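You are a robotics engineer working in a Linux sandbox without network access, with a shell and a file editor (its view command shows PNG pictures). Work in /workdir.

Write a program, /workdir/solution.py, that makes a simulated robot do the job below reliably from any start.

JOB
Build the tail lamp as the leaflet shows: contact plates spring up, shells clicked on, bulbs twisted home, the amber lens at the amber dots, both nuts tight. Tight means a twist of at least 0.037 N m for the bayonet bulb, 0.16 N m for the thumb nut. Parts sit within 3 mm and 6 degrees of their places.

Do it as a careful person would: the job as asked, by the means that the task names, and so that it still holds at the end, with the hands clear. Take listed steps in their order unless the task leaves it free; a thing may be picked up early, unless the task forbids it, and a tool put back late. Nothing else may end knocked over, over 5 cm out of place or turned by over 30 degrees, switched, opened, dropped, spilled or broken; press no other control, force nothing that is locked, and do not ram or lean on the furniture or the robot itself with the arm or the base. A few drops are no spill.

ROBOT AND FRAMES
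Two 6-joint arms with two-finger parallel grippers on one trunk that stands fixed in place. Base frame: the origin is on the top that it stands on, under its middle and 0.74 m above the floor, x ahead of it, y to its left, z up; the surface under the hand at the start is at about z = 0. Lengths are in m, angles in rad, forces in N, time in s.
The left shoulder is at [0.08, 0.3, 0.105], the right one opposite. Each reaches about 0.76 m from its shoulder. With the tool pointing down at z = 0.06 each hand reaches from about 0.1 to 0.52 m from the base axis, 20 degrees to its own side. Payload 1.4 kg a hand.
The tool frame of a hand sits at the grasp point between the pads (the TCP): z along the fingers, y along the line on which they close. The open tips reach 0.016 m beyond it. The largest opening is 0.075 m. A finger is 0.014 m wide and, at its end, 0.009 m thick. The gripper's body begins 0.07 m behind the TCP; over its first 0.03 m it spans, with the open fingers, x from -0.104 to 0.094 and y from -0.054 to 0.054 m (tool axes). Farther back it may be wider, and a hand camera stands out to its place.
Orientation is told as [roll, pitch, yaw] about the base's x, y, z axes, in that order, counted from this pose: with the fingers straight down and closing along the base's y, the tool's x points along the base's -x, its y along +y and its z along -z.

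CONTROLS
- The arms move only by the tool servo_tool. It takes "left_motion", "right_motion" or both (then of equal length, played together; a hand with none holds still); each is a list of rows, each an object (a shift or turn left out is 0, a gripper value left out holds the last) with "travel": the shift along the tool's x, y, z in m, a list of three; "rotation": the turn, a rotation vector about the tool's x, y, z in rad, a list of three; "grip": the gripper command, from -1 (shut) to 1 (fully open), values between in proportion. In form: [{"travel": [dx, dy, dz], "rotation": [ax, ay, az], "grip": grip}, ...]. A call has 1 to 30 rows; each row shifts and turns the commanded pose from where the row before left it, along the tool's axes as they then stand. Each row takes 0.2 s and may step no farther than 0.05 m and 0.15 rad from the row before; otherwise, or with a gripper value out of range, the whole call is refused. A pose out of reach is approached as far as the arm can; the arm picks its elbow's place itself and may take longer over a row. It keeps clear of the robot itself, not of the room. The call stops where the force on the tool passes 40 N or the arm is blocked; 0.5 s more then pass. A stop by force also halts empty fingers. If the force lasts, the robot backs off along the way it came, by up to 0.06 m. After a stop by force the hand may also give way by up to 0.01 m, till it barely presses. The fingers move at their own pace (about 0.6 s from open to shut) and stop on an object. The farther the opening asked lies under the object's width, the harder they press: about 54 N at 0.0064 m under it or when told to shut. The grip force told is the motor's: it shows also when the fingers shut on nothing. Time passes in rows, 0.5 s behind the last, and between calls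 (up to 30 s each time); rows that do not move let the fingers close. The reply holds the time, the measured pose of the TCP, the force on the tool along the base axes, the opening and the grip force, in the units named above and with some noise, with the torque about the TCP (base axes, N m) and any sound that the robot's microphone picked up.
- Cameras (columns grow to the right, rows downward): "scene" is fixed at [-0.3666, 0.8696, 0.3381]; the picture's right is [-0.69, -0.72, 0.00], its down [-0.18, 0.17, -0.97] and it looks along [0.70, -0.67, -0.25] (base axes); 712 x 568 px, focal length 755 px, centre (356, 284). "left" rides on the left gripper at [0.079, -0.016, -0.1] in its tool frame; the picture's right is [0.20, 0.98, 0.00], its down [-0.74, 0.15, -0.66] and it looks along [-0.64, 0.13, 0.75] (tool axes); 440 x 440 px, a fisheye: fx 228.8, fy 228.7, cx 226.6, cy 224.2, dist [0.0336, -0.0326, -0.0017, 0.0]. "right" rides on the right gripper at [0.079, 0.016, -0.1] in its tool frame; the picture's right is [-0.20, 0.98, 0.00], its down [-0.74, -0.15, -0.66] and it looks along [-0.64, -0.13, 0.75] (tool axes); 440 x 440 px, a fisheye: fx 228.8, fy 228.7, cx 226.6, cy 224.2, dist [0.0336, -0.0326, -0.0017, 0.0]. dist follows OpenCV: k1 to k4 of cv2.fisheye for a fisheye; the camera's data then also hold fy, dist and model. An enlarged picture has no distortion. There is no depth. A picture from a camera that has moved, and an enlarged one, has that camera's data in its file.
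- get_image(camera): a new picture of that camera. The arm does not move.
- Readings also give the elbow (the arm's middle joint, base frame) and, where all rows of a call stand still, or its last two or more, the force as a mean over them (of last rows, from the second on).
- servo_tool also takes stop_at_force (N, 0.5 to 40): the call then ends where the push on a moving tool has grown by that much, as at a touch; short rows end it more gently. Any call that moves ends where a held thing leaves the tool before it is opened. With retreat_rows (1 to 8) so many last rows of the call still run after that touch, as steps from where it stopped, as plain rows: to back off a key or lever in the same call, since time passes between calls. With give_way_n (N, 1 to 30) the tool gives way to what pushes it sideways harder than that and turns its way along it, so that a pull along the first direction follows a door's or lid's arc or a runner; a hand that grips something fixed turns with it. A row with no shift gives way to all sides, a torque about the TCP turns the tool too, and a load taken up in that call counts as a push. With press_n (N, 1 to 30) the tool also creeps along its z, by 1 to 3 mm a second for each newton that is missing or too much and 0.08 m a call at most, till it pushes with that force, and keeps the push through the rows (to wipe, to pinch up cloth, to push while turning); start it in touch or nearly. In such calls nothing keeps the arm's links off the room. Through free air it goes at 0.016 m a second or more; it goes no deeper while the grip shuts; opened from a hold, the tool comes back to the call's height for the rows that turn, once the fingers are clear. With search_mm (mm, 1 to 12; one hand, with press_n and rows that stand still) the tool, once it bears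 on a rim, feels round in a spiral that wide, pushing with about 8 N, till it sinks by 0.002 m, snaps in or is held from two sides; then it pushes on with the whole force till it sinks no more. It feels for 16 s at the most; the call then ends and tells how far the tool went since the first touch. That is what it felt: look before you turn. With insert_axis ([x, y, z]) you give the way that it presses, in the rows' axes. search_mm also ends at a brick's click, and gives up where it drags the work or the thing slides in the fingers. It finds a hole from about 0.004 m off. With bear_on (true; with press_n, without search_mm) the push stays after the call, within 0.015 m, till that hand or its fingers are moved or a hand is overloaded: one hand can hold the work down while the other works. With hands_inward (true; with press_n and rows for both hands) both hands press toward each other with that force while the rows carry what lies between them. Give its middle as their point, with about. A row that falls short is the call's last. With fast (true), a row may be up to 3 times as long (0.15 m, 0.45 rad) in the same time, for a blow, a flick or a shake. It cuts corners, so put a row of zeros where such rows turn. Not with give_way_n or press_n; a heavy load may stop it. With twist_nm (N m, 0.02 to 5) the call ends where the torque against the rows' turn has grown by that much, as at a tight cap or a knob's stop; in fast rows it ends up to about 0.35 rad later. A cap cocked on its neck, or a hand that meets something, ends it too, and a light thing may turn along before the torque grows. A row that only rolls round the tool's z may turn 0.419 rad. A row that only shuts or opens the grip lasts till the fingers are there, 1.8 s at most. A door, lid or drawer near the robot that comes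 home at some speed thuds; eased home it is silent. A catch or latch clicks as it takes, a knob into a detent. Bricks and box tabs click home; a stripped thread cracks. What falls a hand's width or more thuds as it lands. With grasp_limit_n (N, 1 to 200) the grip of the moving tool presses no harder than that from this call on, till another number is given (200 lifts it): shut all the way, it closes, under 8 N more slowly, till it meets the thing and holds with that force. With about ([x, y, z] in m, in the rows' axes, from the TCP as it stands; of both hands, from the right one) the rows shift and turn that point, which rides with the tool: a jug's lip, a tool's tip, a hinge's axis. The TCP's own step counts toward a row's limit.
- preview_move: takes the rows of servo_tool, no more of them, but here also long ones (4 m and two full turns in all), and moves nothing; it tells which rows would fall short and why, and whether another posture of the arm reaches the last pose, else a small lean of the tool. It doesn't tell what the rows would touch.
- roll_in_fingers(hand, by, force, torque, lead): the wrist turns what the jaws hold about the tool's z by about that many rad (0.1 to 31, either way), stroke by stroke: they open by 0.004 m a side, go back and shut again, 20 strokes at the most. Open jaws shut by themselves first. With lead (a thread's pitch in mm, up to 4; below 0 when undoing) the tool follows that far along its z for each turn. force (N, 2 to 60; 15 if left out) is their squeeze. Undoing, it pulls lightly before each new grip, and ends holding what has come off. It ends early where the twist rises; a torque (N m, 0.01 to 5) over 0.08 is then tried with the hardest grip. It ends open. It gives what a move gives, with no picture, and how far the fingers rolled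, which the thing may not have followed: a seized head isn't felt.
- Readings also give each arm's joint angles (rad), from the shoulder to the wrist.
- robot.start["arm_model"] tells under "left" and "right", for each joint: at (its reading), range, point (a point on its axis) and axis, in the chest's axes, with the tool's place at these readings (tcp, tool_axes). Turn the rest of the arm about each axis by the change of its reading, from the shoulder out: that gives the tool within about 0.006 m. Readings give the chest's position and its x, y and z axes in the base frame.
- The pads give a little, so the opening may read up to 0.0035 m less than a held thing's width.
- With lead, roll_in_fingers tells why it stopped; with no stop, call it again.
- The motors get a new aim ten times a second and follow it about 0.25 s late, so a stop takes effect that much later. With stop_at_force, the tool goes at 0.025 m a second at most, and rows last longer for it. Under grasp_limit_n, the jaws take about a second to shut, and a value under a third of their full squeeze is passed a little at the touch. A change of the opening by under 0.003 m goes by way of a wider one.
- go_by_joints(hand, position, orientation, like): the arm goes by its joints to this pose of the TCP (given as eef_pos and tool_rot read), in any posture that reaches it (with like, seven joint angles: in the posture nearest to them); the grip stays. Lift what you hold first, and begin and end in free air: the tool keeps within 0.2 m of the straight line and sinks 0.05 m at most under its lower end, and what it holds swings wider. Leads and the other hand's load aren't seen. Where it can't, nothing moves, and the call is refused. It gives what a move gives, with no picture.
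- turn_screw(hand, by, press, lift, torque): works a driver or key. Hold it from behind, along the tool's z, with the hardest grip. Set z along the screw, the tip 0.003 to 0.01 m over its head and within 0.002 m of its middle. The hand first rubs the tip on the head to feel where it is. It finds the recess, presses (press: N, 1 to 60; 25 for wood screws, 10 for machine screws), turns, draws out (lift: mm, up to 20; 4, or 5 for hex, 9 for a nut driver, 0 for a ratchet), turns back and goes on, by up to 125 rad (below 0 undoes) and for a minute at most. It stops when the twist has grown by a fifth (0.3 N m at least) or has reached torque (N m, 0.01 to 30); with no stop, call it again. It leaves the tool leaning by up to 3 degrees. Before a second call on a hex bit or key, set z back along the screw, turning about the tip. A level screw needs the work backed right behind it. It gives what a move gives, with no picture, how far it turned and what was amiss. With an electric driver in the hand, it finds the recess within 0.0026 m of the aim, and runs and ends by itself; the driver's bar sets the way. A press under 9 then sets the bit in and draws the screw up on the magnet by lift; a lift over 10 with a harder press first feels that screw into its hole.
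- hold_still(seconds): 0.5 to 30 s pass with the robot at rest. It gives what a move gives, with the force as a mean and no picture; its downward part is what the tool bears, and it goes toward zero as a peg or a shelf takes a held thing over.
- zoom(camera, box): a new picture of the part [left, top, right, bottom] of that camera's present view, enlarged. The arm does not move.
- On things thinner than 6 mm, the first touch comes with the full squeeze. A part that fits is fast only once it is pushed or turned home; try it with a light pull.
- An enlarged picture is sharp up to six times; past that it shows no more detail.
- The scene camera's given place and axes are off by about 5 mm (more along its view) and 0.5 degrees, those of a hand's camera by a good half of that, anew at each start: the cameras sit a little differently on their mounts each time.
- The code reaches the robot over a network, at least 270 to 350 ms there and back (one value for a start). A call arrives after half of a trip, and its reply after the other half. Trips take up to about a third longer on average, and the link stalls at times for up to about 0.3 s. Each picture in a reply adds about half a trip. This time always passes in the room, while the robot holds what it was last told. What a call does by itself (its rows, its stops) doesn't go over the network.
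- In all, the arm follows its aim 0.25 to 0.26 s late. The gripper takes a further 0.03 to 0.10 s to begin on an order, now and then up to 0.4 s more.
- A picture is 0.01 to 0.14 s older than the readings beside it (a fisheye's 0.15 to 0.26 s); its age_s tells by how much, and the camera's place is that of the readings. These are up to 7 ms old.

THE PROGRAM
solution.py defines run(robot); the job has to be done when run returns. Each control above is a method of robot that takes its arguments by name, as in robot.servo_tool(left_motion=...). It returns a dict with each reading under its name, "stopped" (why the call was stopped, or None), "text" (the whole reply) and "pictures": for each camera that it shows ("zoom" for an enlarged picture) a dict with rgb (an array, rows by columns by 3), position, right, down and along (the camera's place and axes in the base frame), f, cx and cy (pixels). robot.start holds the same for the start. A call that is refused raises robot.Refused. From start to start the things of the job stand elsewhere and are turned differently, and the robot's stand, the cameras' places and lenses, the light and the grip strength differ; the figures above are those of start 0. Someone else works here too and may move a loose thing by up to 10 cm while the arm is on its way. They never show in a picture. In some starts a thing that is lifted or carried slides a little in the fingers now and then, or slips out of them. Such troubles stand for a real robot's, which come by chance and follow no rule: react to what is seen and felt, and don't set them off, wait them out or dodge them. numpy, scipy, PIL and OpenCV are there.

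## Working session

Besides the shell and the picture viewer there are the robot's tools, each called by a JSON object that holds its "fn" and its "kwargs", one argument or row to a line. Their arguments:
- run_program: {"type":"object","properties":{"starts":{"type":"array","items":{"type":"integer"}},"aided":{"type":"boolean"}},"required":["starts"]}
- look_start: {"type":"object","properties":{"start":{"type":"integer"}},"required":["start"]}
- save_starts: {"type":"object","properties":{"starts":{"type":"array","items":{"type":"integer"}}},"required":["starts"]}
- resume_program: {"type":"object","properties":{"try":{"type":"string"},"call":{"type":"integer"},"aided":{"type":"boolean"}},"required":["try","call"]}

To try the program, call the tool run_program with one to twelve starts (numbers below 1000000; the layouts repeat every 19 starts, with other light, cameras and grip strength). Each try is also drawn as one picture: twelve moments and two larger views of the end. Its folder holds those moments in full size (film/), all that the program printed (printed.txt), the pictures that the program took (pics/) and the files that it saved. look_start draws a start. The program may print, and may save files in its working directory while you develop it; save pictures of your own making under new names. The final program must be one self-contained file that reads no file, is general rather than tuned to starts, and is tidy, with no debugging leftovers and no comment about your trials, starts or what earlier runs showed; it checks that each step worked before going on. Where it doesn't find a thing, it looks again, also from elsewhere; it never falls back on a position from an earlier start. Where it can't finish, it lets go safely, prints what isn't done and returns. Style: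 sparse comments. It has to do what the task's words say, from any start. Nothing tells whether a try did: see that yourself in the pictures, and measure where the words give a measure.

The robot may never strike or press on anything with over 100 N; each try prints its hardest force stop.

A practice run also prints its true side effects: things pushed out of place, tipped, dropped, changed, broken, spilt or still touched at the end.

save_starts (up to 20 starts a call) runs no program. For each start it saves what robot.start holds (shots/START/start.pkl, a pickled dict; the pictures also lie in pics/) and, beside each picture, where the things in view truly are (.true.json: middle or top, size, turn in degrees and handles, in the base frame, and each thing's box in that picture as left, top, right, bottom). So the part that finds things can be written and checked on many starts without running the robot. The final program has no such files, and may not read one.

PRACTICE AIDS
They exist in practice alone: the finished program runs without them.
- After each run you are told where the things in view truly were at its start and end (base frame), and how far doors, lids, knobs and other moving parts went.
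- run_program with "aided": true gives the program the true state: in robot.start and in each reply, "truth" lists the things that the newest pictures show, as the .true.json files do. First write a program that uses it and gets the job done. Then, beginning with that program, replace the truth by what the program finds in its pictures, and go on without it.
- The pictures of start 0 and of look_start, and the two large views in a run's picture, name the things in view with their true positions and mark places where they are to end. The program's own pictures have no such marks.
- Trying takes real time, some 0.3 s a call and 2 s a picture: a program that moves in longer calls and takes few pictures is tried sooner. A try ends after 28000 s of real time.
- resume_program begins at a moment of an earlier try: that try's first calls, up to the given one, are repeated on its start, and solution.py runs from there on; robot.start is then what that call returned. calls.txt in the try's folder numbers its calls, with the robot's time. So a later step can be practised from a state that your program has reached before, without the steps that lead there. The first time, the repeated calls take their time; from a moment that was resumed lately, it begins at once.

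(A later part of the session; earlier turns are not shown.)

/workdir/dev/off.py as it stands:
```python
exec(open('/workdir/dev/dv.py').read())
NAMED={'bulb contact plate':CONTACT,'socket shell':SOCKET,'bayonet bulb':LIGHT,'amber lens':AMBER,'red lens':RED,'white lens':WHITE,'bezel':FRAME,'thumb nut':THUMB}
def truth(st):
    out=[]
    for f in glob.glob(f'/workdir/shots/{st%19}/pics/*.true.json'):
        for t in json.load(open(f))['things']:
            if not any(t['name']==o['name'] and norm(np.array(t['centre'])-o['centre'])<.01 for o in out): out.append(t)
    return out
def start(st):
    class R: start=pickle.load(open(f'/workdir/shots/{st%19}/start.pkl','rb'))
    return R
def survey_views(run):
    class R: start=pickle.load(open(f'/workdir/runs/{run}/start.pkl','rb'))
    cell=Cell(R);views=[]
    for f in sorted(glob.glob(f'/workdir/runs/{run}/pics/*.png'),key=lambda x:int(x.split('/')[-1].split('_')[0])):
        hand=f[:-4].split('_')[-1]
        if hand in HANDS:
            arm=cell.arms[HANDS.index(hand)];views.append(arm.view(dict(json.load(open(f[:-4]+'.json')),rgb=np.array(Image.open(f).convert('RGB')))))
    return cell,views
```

View /tmp/a.png

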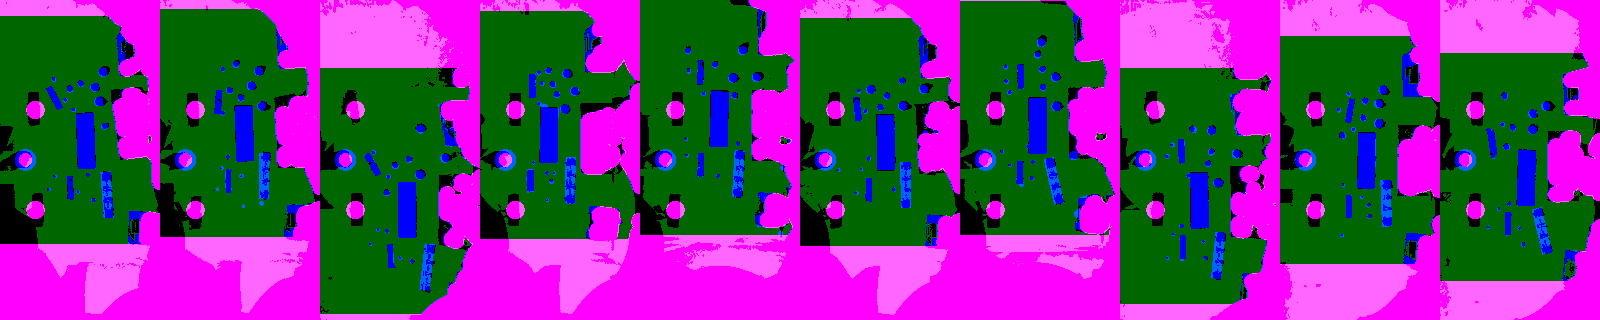

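```bash
cd /workdir; wc -l src/*.py dev/rec.py dev/xlib.py dev/dv.py dev/off.py; cat src/a_base.py src/b_vision.py
```

```text
   99 src/a_base.py
  223 src/b_vision.py
  196 src/c_models.py
   70 src/d_kinds.py
   65 src/e_kin.py
   79 src/f_belief.py
  228 src/g_arm.py
  155 src/h_plan.py
   95 src/i_cell.py
  210 src/j_survey.py
   58 src/k_job.py
   55 dev/rec.py
   32 dev/xlib.py
   55 dev/dv.py
   19 dev/off.py
 1639 total
"""Builds the tail lamp: contact plates, shells, bulbs, lenses, bezel and thumb nuts."""
import copy
import itertools
import re
from collections import namedtuple

import cv2
import numpy as np
from scipy.spatial.transform import Rotation

MM = 1e-3
DEG = np.pi / 180
EX, EY, EZ = np.eye(3)
TOOL_DOWN = np.diag([-1.0, 1.0, -1.0])
HANDS = ("left", "right")
OPENING = 0.075


# ---------------------------------------------------------------- geometry

def rot(vector):
    return Rotation.from_rotvec(vector).as_matrix()


def unrot(matrix):
    return Rotation.from_matrix(matrix).as_rotvec()


def norm(v):
    return np.linalg.norm(v, axis=-1)


def unit(v):
    v = np.asarray(v, float)
    return v / (norm(v)[..., None] + 1e-12)


def flat(v):
    return np.asarray(v) * [1.0, 1.0, 0.0]


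def angle(a, b):
    return np.arccos(np.clip((unit(a) * unit(b)).sum(-1), -1, 1))


def turn_onto(a, b):
    """The smallest rotation that takes direction a to direction b."""
    axis = np.cross(a, b)
    if norm(axis) < 1e-9:
        axis = np.cross(a, [0.6, 0.8, 0.0])
    return rot(unit(axis) * angle(a, b))


def steps(reach, step):
    return np.arange(-(reach // step), reach // step + 1) * step


class Pose:
    """Axes and a place; arrays of poses can be composed and indexed."""

    def __init__(self, R=np.eye(3), p=np.zeros(3)):
        self.R, self.p = np.array(R, float), np.array(p, float)

    def __matmul__(self, other):
        return Pose(self.R @ other.R, (self.R @ other.p[..., None])[..., 0] + self.p)

    def __getitem__(self, index):
        return Pose(self.R[index], self.p[index])

    def __call__(self, points):
        return np.asarray(points) @ self.R.T + self.p

    @property
    def inv(self):
        return Pose(self.R.T, -self.R.T @ self.p)

    @property
    def z(self):
        return self.R[..., 2]

    def shifted(self, shift):
        return Pose(self.R, self.p + shift)

    def moved(self, step):
        """Shifted by step[:3] and turned by step[3:] about its own origin, in the parent's axes."""
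        return Pose(rot(step[3:]) @ self.R, self.p + step[:3])

    def minus(self, other):
        return np.r_[self.p - other.p, unrot(self.R @ other.R.T)]


def stack(poses):
    return Pose([pose.R for pose in poses], [pose.p for pose in poses])


def turns(count):
    return stack([Pose(rot(EZ * 2 * np.pi * i / count)) for i in range(count)])


# ---------------------------------------------------------------- pictures

class View:
    """A picture with its camera model; pose is where the camera is believed to be."""

    def __init__(self, picture, pose=None):
        axes = np.column_stack([picture["right"], picture["down"], picture["along"]])
        self.told = Pose(Rotation.from_matrix(axes).as_matrix(), picture["position"])
        self.pose = pose or self.told
        self.rgb = np.asarray(picture["rgb"], np.float32)
        self.size = np.array(self.rgb.shape[1::-1])
        self.f = np.array([picture["f"], picture.get("fy", picture["f"])])
        self.centre = np.array([picture["cx"], picture["cy"]])
        self.dist = picture.get("dist")
        self.smooth = cv2.GaussianBlur(self.rgb, (0, 0), 0.7)
        self.log = np.log(self.smooth + 12)
        self.hidden = np.zeros(self.rgb.shape[:2], np.uint8)
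        if self.dist is not None:
            rim = cv2.morphologyEx(np.uint8(self.rgb.max(2) < 3), cv2.MORPH_OPEN, np.ones((5, 5)))
            self.hidden = cv2.dilate(rim, np.ones((9, 9)))

    def bend(self, t):
        return 1 + np.polyval(np.r_[self.dist[::-1], 0], t * t)

    def pixels(self, points):
        c = (points - self.pose.p) @ self.pose.R
        if self.dist is None:
            return c[..., :2] / np.maximum(c[..., 2:], MM) * self.f + self.centre
        r = norm(c[..., :2]) + 1e-12
        t = np.minimum(np.arctan2(r, c[..., 2]), 1.6)
        return c[..., :2] * (t * self.bend(t) / r)[..., None] * self.f + self.centre

    def rays(self, pixels):
        x = (np.asarray(pixels, float) - self.centre) / self.f
        if self.dist is None:
            return unit(np.concatenate([x, np.ones_like(x[..., :1])], -1)) @ self.pose.R.T
        t = r = norm(x)[..., None]
        for _ in range(10):
            t = np.minimum(r / self.bend(t), 1.6)
        return np.concatenate([unit(x) * np.sin(t), np.cos(t)], -1) @ self.pose.R.T

    def on_plane(self, pixels, z):
        d = self.rays(pixels)
        return self.pose.p + d * (z - self.pose.p[2]) / np.minimum(d[..., 2:], -0.02)

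    def scale(self, point):
        """Pixels per metre at a point."""
        return self.f[0] / norm(point - self.pose.p)

    def shows(self, pixels, margin=3):
        inside = ((pixels >= margin) & (pixels < self.size - 1 - margin)).all(-1)
        u = np.clip(np.round(pixels), 0, self.size - 1).astype(int)
        return inside & (self.hidden[u[..., 1], u[..., 0]] == 0)

    def outline(self, solids):
        """The mask of convex solids, each given by its corners."""
        mask = np.zeros_like(self.hidden)
        for corners in solids:
            u = np.clip(self.pixels(corners), -3000, 3000)
            cv2.fillConvexPoly(mask, cv2.convexHull(np.int32(np.round(u * 8))), 1, shift=3)
        return mask

    def behind(self, solids):
        """This view without the parts of it that the solids cover."""
        view = copy.copy(self)
        if solids:
            grow = 2 * int(self.f[0] / 400 + 2) + 1
            view.hidden = self.hidden | cv2.dilate(self.outline(solids), np.ones((grow, grow)))
        return view


def sample(image, pixels):
    u = np.float32(pixels).reshape(-1, 2)
    rows = np.concatenate([u, np.zeros((-len(u) % 256, 2), np.float32)]).reshape(-1, 256, 2)
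    values = cv2.remap(image, rows, None, cv2.INTER_LINEAR, borderMode=cv2.BORDER_REPLICATE)
    return values.reshape(-1, *image.shape[2:])[:len(u)].reshape(*np.shape(pixels)[:-1], *image.shape[2:])


# ---------------------------------------------------------------- fitting edges

# Sample points of a model's visible edges, their tangents, the direction to the edge's outer side,
# and the change of colour expected from outside to inside (zero where any change will do).
Edges = namedtuple("Edges", "points tangents outward change")
Fit = namedtuple("Fit", "pose share count info")
ANY, DARKER, BLUER, COPPER = np.zeros(3), unit([-1, -1, -1]), unit([-1, 0, 1]), unit([1, 0.55, 0.1])


def edge(points, tangents, outward, change=ANY):
    return Edges(*np.broadcast_arrays(points, tangents, outward, change))


def join(parts):
    return Edges(*map(np.concatenate, zip(*parts)))


def select(edges, keep):
    return Edges(*(x[keep] for x in edges))


def line(a, b, count, outward, change=ANY):
    a, b = np.array(a) * MM, np.array(b) * MM
    return edge(a + (b - a) * (np.arange(count)[:, None] + 0.5) / count, unit(b - a), outward, change)


def spokes(count):
    t = np.arange(count) * 2 * np.pi / count
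    return np.column_stack([np.cos(t), np.sin(t), 0 * t])


def circle(centre, radius, count, change=ANY):
    out = spokes(count)
    return edge((np.array(centre) + radius * out) * MM, np.cross(EZ, out), out, change)


def in_picture(view, model, pose):
    """A model's edges as a view shows them: points in space, pixels, outward normals and colour changes."""
    edges = model.edges(pose.inv(view.pose.p))
    points = pose(edges.points)
    u = view.pixels(points)
    along = unit(view.pixels(points + edges.tangents @ pose.R.T * 1e-4) - u)
    normals = along[:, ::-1] * [1, -1]
    side = ((view.pixels(points + edges.outward @ pose.R.T * 1e-4) - u) * normals).sum(1)
    normals *= np.where(side < 0, -1, 1)[:, None]
    keep = view.shows(u)
    return points[keep], u[keep], normals[keep], edges.change[keep]


def contrast(step, change):
    """How well a colour step from outside to inside fits the one expected."""
    grey = step.mean(-1, keepdims=True)
    free = norm(grey + 2.5 * (step - grey)) * 0.6
    return np.where(norm(change) > 0, (step * change).sum(-1), free)


def edge_image(view, model):
    return view.smooth / 80 if model.linear else view.log


def find_edges(view, model, u, normals, change, reach):
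    """Along each normal: the offset of the best edge, and its strength (zero where there is none)."""
    s = np.arange(-reach - 1.5, reach + 1.6, 0.5)
    across = u[:, None] + normals[:, None] * s[:, None]
    along = normals[:, None, ::-1] * [1, -1]
    profile = sum(sample(edge_image(view, model), across + k * along) for k in (-1.2, 0, 1.2)) / 3
    response = contrast(profile[:, :-4] - profile[:, 4:], change[:, None])
    before, here, after, s = response[:, :-2], response[:, 1:-1], response[:, 2:], s[3:-3]
    peaks = np.where((here >= before) & (here > after), np.sqrt(np.clip(here, 0, 0.5)), 0)
    best = np.arange(len(u)), np.argmax(peaks * np.exp(-(s / reach) ** 2), 1)
    a, b, c = before[best], here[best], after[best]
    offset = s[best[1]] + np.clip(0.25 * (a - c) / np.minimum(a - 2 * b + c, -1e-6), -0.3, 0.3)
    return offset, np.where((peaks[best] > 0) & (b > model.faintest), b, 0)


def spread(shift, turn):
    """An information matrix from standard deviations."""
    return np.diag(1 / np.r_[np.broadcast_to(shift, 3), np.broadcast_to(turn, 3)] ** 2)


def fit_edges(views, model, pose, prior, reach=8.0, mean=None):
    """Moves the model onto the views' edges, held to mean (else its first pose) by the information prior."""
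    mean = mean or pose
    for reach in np.geomspace(reach, 2.0, 7):
        rows, offsets, weights, total = [], [], [], 0
        for view in views:
            points, u, normals, change = in_picture(view, model, pose)
            if len(u) == 0:
                continue
            offset, strength = find_edges(view, model, u, normals, change, reach)
            slope = np.column_stack([((view.pixels(points + e * 1e-5) - u) * normals).sum(1) for e in np.eye(3)]) * 1e5
            rows.append(np.hstack([slope, np.cross(points - pose.p, slope)]))
            offsets.append(offset)
            weights.append(np.minimum(strength / (3 * model.faintest), 1))
            total += len(u)
        if total < 8:
            return Fit(pose, 0.0, 0, np.zeros((6, 6)))
        J, offset, weight = np.vstack(rows), np.concatenate(offsets), np.concatenate(weights)
        step = np.zeros(6)
        for width in reach * np.array([0.8, 0.5, 0.35, 0.3]):
            w = weight / (1 + ((offset - J @ step) / width) ** 2) ** 2 / (0.75 * reach) ** 2
            info = J.T @ (J * w[:, None])
            step = np.linalg.solve(info + prior, J.T @ (w * offset) - prior @ pose.minus(mean))
        pose = pose.moved(step)
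    count = int(((np.abs(offset - J @ step) < 1.0) & (weight > 0)).sum())
    return Fit(pose, count / total, count, info)


def slide_edges(view, model, pose, reach, step=2.0):
    """The shift in the picture (pixels) at which the model's edges match best, and its score."""
    _, u, normals, change = in_picture(view, model, pose)
    if len(u) < 8:
        return np.zeros(2), 0.0
    grid = steps(reach, step)
    shifts = np.stack(np.meshgrid(grid, grid), -1).reshape(-1, 2)
    shifts = shifts[norm(shifts) <= reach + 0.01]
    every = slice(None, None, len(u) // 120 + 1)
    at, normals, change = u[every] + shifts[:, None], normals[every], change[every]
    image = cv2.GaussianBlur(edge_image(view, model), (0, 0), 0.6 * step)
    along = normals[:, ::-1] * [1, -1]
    across = contrast(sample(image, at - normals * step) - sample(image, at + normals * step), change)
    stray = contrast(sample(image, at - along * step) - sample(image, at + along * step), ANY)
    score = (np.clip(across - stray, -2 * model.faintest, 5 * model.faintest) * view.shows(at)).mean(1)
    best = np.argmax(score)
    return shifts[best], score[best] / (5 * model.faintest)


def locate(view, model, pose, prior, across, deep=0.0, turn=0.0):
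    """Searches for the model across and along the line of sight and round its own axis, then fits it."""
    middle = pose(model.middle)
    sight, scale = middle - view.pose.p, view.scale(middle)
    step = max(2.0, across * scale / 16, model.radius * scale / 40)
    slack = 1.5 * step / (model.radius * scale)
    tries = []
    for depth, spin in itertools.product(steps(deep, slack * norm(sight)), steps(turn, slack)):
        turned = pose @ Pose(rot(EZ * spin))
        shift, score = slide_edges(view, model, turned.shifted(unit(sight) * depth), across * scale, step)
        ray = view.rays(view.pixels(middle) + shift)
        tries.append((score, turned.shifted(ray * (norm(sight) + depth) - sight)))
    starts = [pose] + [start for _, start in sorted(tries, key=lambda t: -t[0])[:2]]
    fits = [fit_edges([view], model, start, prior, 2.5 * step, pose) for start in starts]
    most = max(fit.count / (fit.share + 1e-9) for fit in fits)
    return max(fits, key=lambda fit: fit.share * most + fit.count)
```

```bash
cd /workdir; cat src/c_models.py src/d_kinds.py
```

```text
# ---------------------------------------------------------------- the things (sizes in mm)

class Model:
    linear = False
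    faintest = 0.035


class Round(Model):
    """A turned part: its outer profile as (radius, height) pairs from the foot up, and the circles that show."""

    def __init__(self, profile, circles, bore=(0, 0), change=ANY):
        self.radii, self.heights = np.array(profile, float).T * MM
        self.radius, self.height = self.radii.max(), self.heights[-1]
        self.middle = EZ * self.height / 2
        self.circles, self.bore, self.change = circles, np.array(bore) * MM, np.array(change)

    def contains(self, points):
        r, z = norm(points[..., :2]), points[..., 2]
        solid = r < np.interp(z, self.heights, self.radii, left=0, right=0) - 0.15 * MM
        return solid & ~((r < self.bore[0] + 0.15 * MM) & (z > self.bore[1]))

    def sides(self, eye):
        r, z = self.radii, self.heights
        parts = []
        for r0, z0, r1, z1 in zip(r, z, r[1:], z[1:]):
            if z1 - z0 < 0.2 * MM:
                continue
            slope = (r1 - r0) / (z1 - z0)
            cosine = (r0 + slope * (eye[2] - z0)) / (norm(eye[:2]) + 1e-9)
            if abs(cosine) >= 1:
                continue
            count = int(np.hypot(r1 - r0, z1 - z0) / self.radius * 10) + 1
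            for sign in (-1, 1):
                t = np.arctan2(eye[1], eye[0]) + sign * np.arccos(cosine)
                out = np.array([np.cos(t), np.sin(t), 0])
                parts.append(line((out * r0 + EZ * z0) / MM, (out * r1 + EZ * z1) / MM, count, out - slope * EZ))
        return parts

    def rims(self, eye):
        """The stretches of the profile's corners that lie on the outline."""
        r, z = np.r_[0, self.radii, 0], np.r_[0, self.heights, self.height]
        parts = []
        for i in range(1, len(r) - 1):
            ring = circle((0, 0, z[i] / MM), r[i] / MM, int(20 + 44 * r[i] / self.radius))
            facing = [(((z[k + 1] - z[k]) * ring.outward - (r[k + 1] - r[k]) * EZ) * (eye - ring.points)).sum(1) > 0
                      for k in (i - 1, i)]
            convex = (r[i] - r[i - 1]) * (z[i + 1] - z[i]) > (r[i + 1] - r[i]) * (z[i] - z[i - 1])
            parts.append(select(ring, (facing[0] != facing[1]) & convex))
        return parts

    def edges(self, eye):
        creases = join([circle((0, 0, z), r, int(20 + 44 * r * MM / self.radius)) for r, z in self.circles])
        edges = join([creases] + self.sides(eye) + self.rims(eye))
        steps = np.linspace(0.15, 1, 24)[:, None] ** 2 * np.hypot(2 * self.radius, self.height)
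        toward = unit(eye - edges.points)[:, None] * steps
        visible = ~self.contains(edges.points[:, None] + toward).any(1)
        grazing = ~self.contains(edges.points[:, None] - toward).any(1)
        visible[:len(creases.points)] &= ~grazing[:len(creases.points)]
        away = edges.points - self.middle
        normal = np.cross(edges.tangents, eye - edges.points)
        outward = unit(normal * np.sign((normal * away).sum(1))[:, None])
        return select(Edges(edges.points, edges.tangents, outward, grazing[:, None] * self.change), visible)

    def solids(self):
        rings = [spokes(20) * r + EZ * z for r, z in zip(self.radii, self.heights)]
        return [np.vstack(pair) for pair in zip(rings, rings[1:])]


class Plate(Model):
    """The contact plate: a black disc with copper rivets and an upright T-shaped spring in the plane x = -3."""
    radius, height, middle = 13.25 * MM, 14.2 * MM, EZ * 3 * MM
    disc = Round([(12.95, 0), (13.25, 0.5), (13.25, 2.8), (12.4, 3.6)], [(2.5, 3.6)], change=DARKER)
    rivets = np.array([[8.57 * np.cos(a), 8.57 * np.sin(a), 0] for a in np.radians([130, 85, 41, -65, -115])])
    spring = np.array([(-3, k * y, z) for k in (-1, 1) for y, z in ((2.75, 3.6), (14.3, 11.1), (14.3, 14.2))]) * MM

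    def hides(self, points, eye):
        """Whether the disc or the spring lies between the points and the eye."""
        a, ray = points / MM, (eye - points) / MM + 1e-9
        at_spring = a + ray * (-3 - a[:, :1]) / ray[:, :1]
        at_disc = a + ray * (1.8 - a[:, 2:]) / ray[:, 2:]
        y, z = np.abs(at_spring[:, 1]), at_spring[:, 2]
        behind_spring = (a[:, 0] + 3) * np.sign(ray[:, 0]) < -0.6
        behind_disc = (a[:, 2] - 1.8) * np.sign(ray[:, 2]) < -1.9
        return (behind_spring & (z > 3.6) & (z < 14.6) & (y < np.where(z > 10.7, 14.7, 3.1))
                | behind_disc & (norm(at_disc[:, :2]) < 13.5))

    def edges(self, eye):
        rim = self.disc.edges(eye)
        parts = [select(rim, (norm(rim.points[:, :2]) > 10 * MM) & (rim.points[:, 1] < 12.5 * MM))]
        face = np.sign(eye[0] / MM + 3) * np.sign(eye[2] / MM - 12) * 0.35
        parts.append(line((-3 - face, -14.3, 14.2), (-3 - face, 14.3, 14.2), 20, EZ))
        for k in (-1, 1):
            parts += [line((-3 + face, k * 3, 11.1), (-3 + face, k * 14.3, 11.1), 8, -EZ),
                      line((-3, k * 14.3, 11.1), (-3, k * 14.3, 14.2), 4, k * EY),
                      line((-3, k * 2.75, 5), (-3, k * 2.75, 11), 6, k * EY)]
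        if eye[2] > 0:
            parts += [circle(self.rivets[0] + EZ * 4.2, 2.35, 20, COPPER), line((-10.8, -2, 3.6), (-10.8, 2, 3.6), 8, -EX, -DARKER)]
            parts += [circle(centre + EZ * 3.7, 1.95, 20, COPPER) for centre in self.rivets[1:]]
            parts += [line((-10.8, k * 2.75, 3.6), (-5, k * 2.75, 3.6), 8, k * EY, -DARKER) for k in (-1, 1)]
        else:
            parts += [circle(centre, 1.9, 20, COPPER) for centre in self.rivets]
        edges = join(parts)
        return select(edges, ~self.hides(edges.points, eye))

    def solids(self):
        return [np.vstack(self.disc.solids()), self.spring]


def block(low, high):
    """The corners of a box and the middles of its edges and faces."""
    return np.array(list(itertools.product(*np.linspace(low, high, 3).T))) * MM


def rectangle(eye, half, top, bottom, counts, change=ANY):
    """The outline of a slab seen from above: the foot of its near sides and the top of its far ones."""
    sides = []
    for axis, sign in itertools.product((0, 1), (-1, 1)):
        out, along = np.eye(3)[axis] * sign, np.eye(3)[1 - axis] * half[1 - axis]
        middle = out * half[axis] + EZ * (bottom if eye @ out > half[axis] * MM else top)
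        sides.append(line(middle - along * 0.95, middle + along * 0.95, counts[axis], out, change))
    return join(sides)


SOCKETS = (66, 0, -66)
STUDS = (125, -125)


class Lamp(Model):
    """The lamp's back in its blue jig; y runs along it toward the amber dots."""
    radius, middle = 120 * MM, EZ * 10 * MM

    def edges(self, eye):
        jig = rectangle(eye, (51.9, 164.8), 7.2, 0.45, (60, 20), BLUER)
        back = rectangle(eye, (29, 139.6), 15.4, 8, (90, 20), unit(DARKER - 0.8 * BLUER))
        x, y, z = np.abs(back.points.T) / MM
        free = np.where(x < 28.5, (z > 10) | (x > 21), np.where(z > 10, (y > 90) & (y < 98) | (abs(y - 33) < 8), y < 92))
        parts = [jig, select(back, free)] + [circle((x, 107.8, 16), 5.54, 16, COPPER) for x in (-18, 18)]
        parts += [circle((x, y, 9.1), 3.64, 10) for x in (-43.1, 43.1) for y in (-156, 156)]
        return join(parts)

    def solids(self):
        return [block((-52, y, 0), (52, y + 55, 23)) for y in range(-165, 165, 55)]


class Bezel(Model):
    radius, height, middle = 100 * MM, 5 * MM, EZ * 2.5 * MM

    def edges(self, eye):
        parts = [rectangle(eye, (28.8, 137.9), 5, 0.2, (70, 16))]
        parts += [circle((0, y, 5), 23.6, 36) for y in SOCKETS] + [circle((0, y, 5), 4.15, 12) for y in STUDS]
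        return join(parts)

    def solids(self):
        return [block((-29, y, 0), (29, y + 46, 5)) for y in range(-138, 138, 46)]


class Fingers(Model):
    """The gripper in its tool frame, at an opening."""
    radius, middle = 40 * MM, np.zeros(3)

    def __init__(self, opening):
        self.half = opening / MM / 2 + min(1.04, opening / MM)

    def edges(self, eye):
        parts = []
        for k in (-1, 1):
            def at(x, y, z):
                return x + 0.2, k * (y + self.half), z + 2.5
            parts += [line(at(6.16, 1.43, 14), at(6.73, 6.53, -15.2), 14, k * EY, DARKER),
                      line(at(6.73, 6.53, -15.2), at(6.96, 11.9, -28.3), 14, k * EY, DARKER),
                      line(at(3.9, 0.8, 16), at(3.9, 1.8, 16), 6, EZ, DARKER),
                      line(at(-4.9, -0.85, 15), at(-38.8, -0.06, -30), 22, -k * EY, DARKER)]
        return join(parts)

    def solids(self):
        levels = [(18.5, -4, 2.2), (-12.5, -27, 6.8), (-27, -39, 12.5), (-48, -64, 26), (-62, -92, 42)]
        parts = [block((-95, y, -100), (9, y + 40, -62)) for y in range(-80, 80, 40)]
        for k in (-1, 1):
            cuts = [np.array([(front, -0.7, z), (back, -0.7, z), (back, 1, z), (front, thick, z), (0, thick, z)])
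                    for (z, back, thick), front in zip(levels, (5, 7, 7.2, 8, 8))]
            parts += [(np.vstack(pair) + EY * self.half) * [MM, k * MM, MM] for pair in zip(cuts, cuts[1:])]
        return parts


SHELL = Round([(18.5, 0), (19, 0.5), (19, 19.75), (17.2, 22.1), (10.5, 22.11), (10.5, 33.7)],
              [(19, 0.5), (19, 19.75), (17.2, 22.1), (10.5, 33.7), (8.05, 32.7)], bore=(9, 20))
LENS = Round([(26, 0), (26, 6.9), (23.07, 6.91), (22.58, 34), (21.27, 40), (19.95, 45), (17.2, 50), (14.5, 54),
              (10.2, 57.5), (5.7, 60), (0, 61.2)], [(26, 0), (26, 6.9)])
BULB = Round([(6.3, 0), (7.5, 0.8), (7.5, 17.8), (7.2, 18.3)]
             + [(9.57 * np.cos(t), 27 + 9.57 * np.sin(t)) for t in np.radians([-20, 0, 20, 40, 60, 80, 90])],
             [(7.5, 0.8), (7.5, 17.8)])
NUT = Round([(7.7, 0), (7.7, 3.79), (10.8, 3.8), (11.8, 4.8), (11.8, 15.1)],
            [(11.8, 4.8), (11.8, 15.1), (3.43, 15.1)], bore=(3.43, 0))
PLATE, BEZEL, LAMP = Plate(), Bezel(), Lamp()


# ---------------------------------------------------------------- the kinds of part and how each is held

# pose: the tool in the part's frame; spins: how many turns about the part's axis give the same grasp.
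Grasp = namedtuple("Grasp", "pose width spins cost")


def grasp(contact, lean, depth, width, spins=24, turn=0, cost=0.0):
    """Closes along the part's y turned by turn, leaning about that line, the contact depth beyond the TCP."""
    R = rot(EZ * turn * DEG) @ rot(-EY * lean * DEG) @ TOOL_DOWN
    pose = Pose(R, (np.array(contact) - R[:, 2] * depth) * MM)
    return Grasp(pose, width * MM, spins, cost + min(abs(lean) / 30, 1.3) ** 2)


def side_grasps(high, low, depth, width, turns=(0, 180)):
    """Grasps all round a toppled part: at height high from its top's side, at low from its foot's."""
    leans = [*range(35, 61, 3), *range(65, 116, 10), *range(120, 146, 3), 160, 180]
    return [grasp((0, 0, high if a < 90 else low), k * a, depth, width, 1, turn)
            for a in leans for k in (-1, 1) for turn in turns]


LEANS = (0, 10, -10, 20, -20, 30, -30, 37, -37, 43)

# shade: its colour; squeeze: N; rest: height of its seat; entry: height at which its foot meets the seat's rim;
# twist: how it is turned home; lying: its tilt when it lies on its side.
Kind = namedtuple("Kind", "name model shade grasps side_grasps squeeze rest entry twist lying")
# turn: the most it may take; step: turn between readings; torque: the rise that counts as tight; pitch: m a turn.
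Twist = namedtuple("Twist", "squeeze turn step torque pitch")

CONTACT = Kind("contact plate", PLATE, "dark",
               [grasp((-3, 0, 12.5 + abs(a) / 14), a, 9, 0.7, 1, t) for a in LEANS for t in (90, 270)],
               side_grasps(1.8, 1.8, 11.5, 26.5, (0, 90, 180, 270)), 200, 20 * MM, 22.5 * MM, None, None)
SOCKET = Kind("socket shell", SHELL, "slate", [grasp((0, 0, 15 + abs(a) / 15), a, 9, 38) for a in LEANS],
              side_grasps(15, 8, 9, 38), 200, 16 * MM, 34.5 * MM, None, 90)
LIGHT = Kind("bulb", BULB, "brass", [grasp((0, 0, 27), a, 7, 19) for a in LEANS], side_grasps(27, 27, 11.5, 19),
             20, 36 * MM, 50 * MM, Twist(16, 360 * DEG, 15 * DEG, 0.06, 6 * MM), 85.5)
AMBER, RED, WHITE = (Kind(name + " lens", LENS, name, [grasp((0, 0, 25), a, 4, 45.5) for a in LEANS],
                          side_grasps(25, 25, 6, 45.5), 25, 16 * MM, 72 * MM, None, 97) for name in ("amber", "red", "white"))
FRAME = Kind("bezel", BEZEL, "grey",
             [grasp((0, y, 2.5), a, 10 - abs(a) / 15, 58, 2, 90, (y / 50) ** 2) for a in LEANS for y in (0, 33, -33, 66, -66)],
             [], 200, 23 * MM, 78 * MM, None, None)
THUMB = Kind("thumb nut", NUT, "brass", [grasp((0, 0, 10.5 + abs(a) / 15), a, 10, 23.6) for a in LEANS],
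             side_grasps(12, 7, 11.5, 23.6), 200, 28 * MM, 37 * MM, Twist(35, 4000 * DEG, 30 * DEG, 0.2, 1 * MM), 90)
KINDS = (CONTACT, SOCKET, LIGHT, AMBER, RED, WHITE, FRAME, THUMB)


def resting(model, R):
    """The model turned by R, on the table with its middle over the origin."""
    return Pose(R, -flat(R @ model.middle) - EZ * (np.vstack(model.solids()) @ R[2]).min())


class Thing:
    """A part on the table or in the lamp. It is sure once it has been recognised from close by."""

    def __init__(self, kind, pose, votes=0.0):
        self.kind, self.model, self.pose, self.votes = kind, kind.model, pose, votes
        self.seat, self.sure, self.tried = None, False, []

    @property
    def middle(self):
        return self.pose(self.model.middle)

    @property
    def points(self):
        return self.pose(np.vstack(self.model.solids()))

    @property
    def upright(self):
        return angle(self.pose.z, EZ) < 45 * DEG
```

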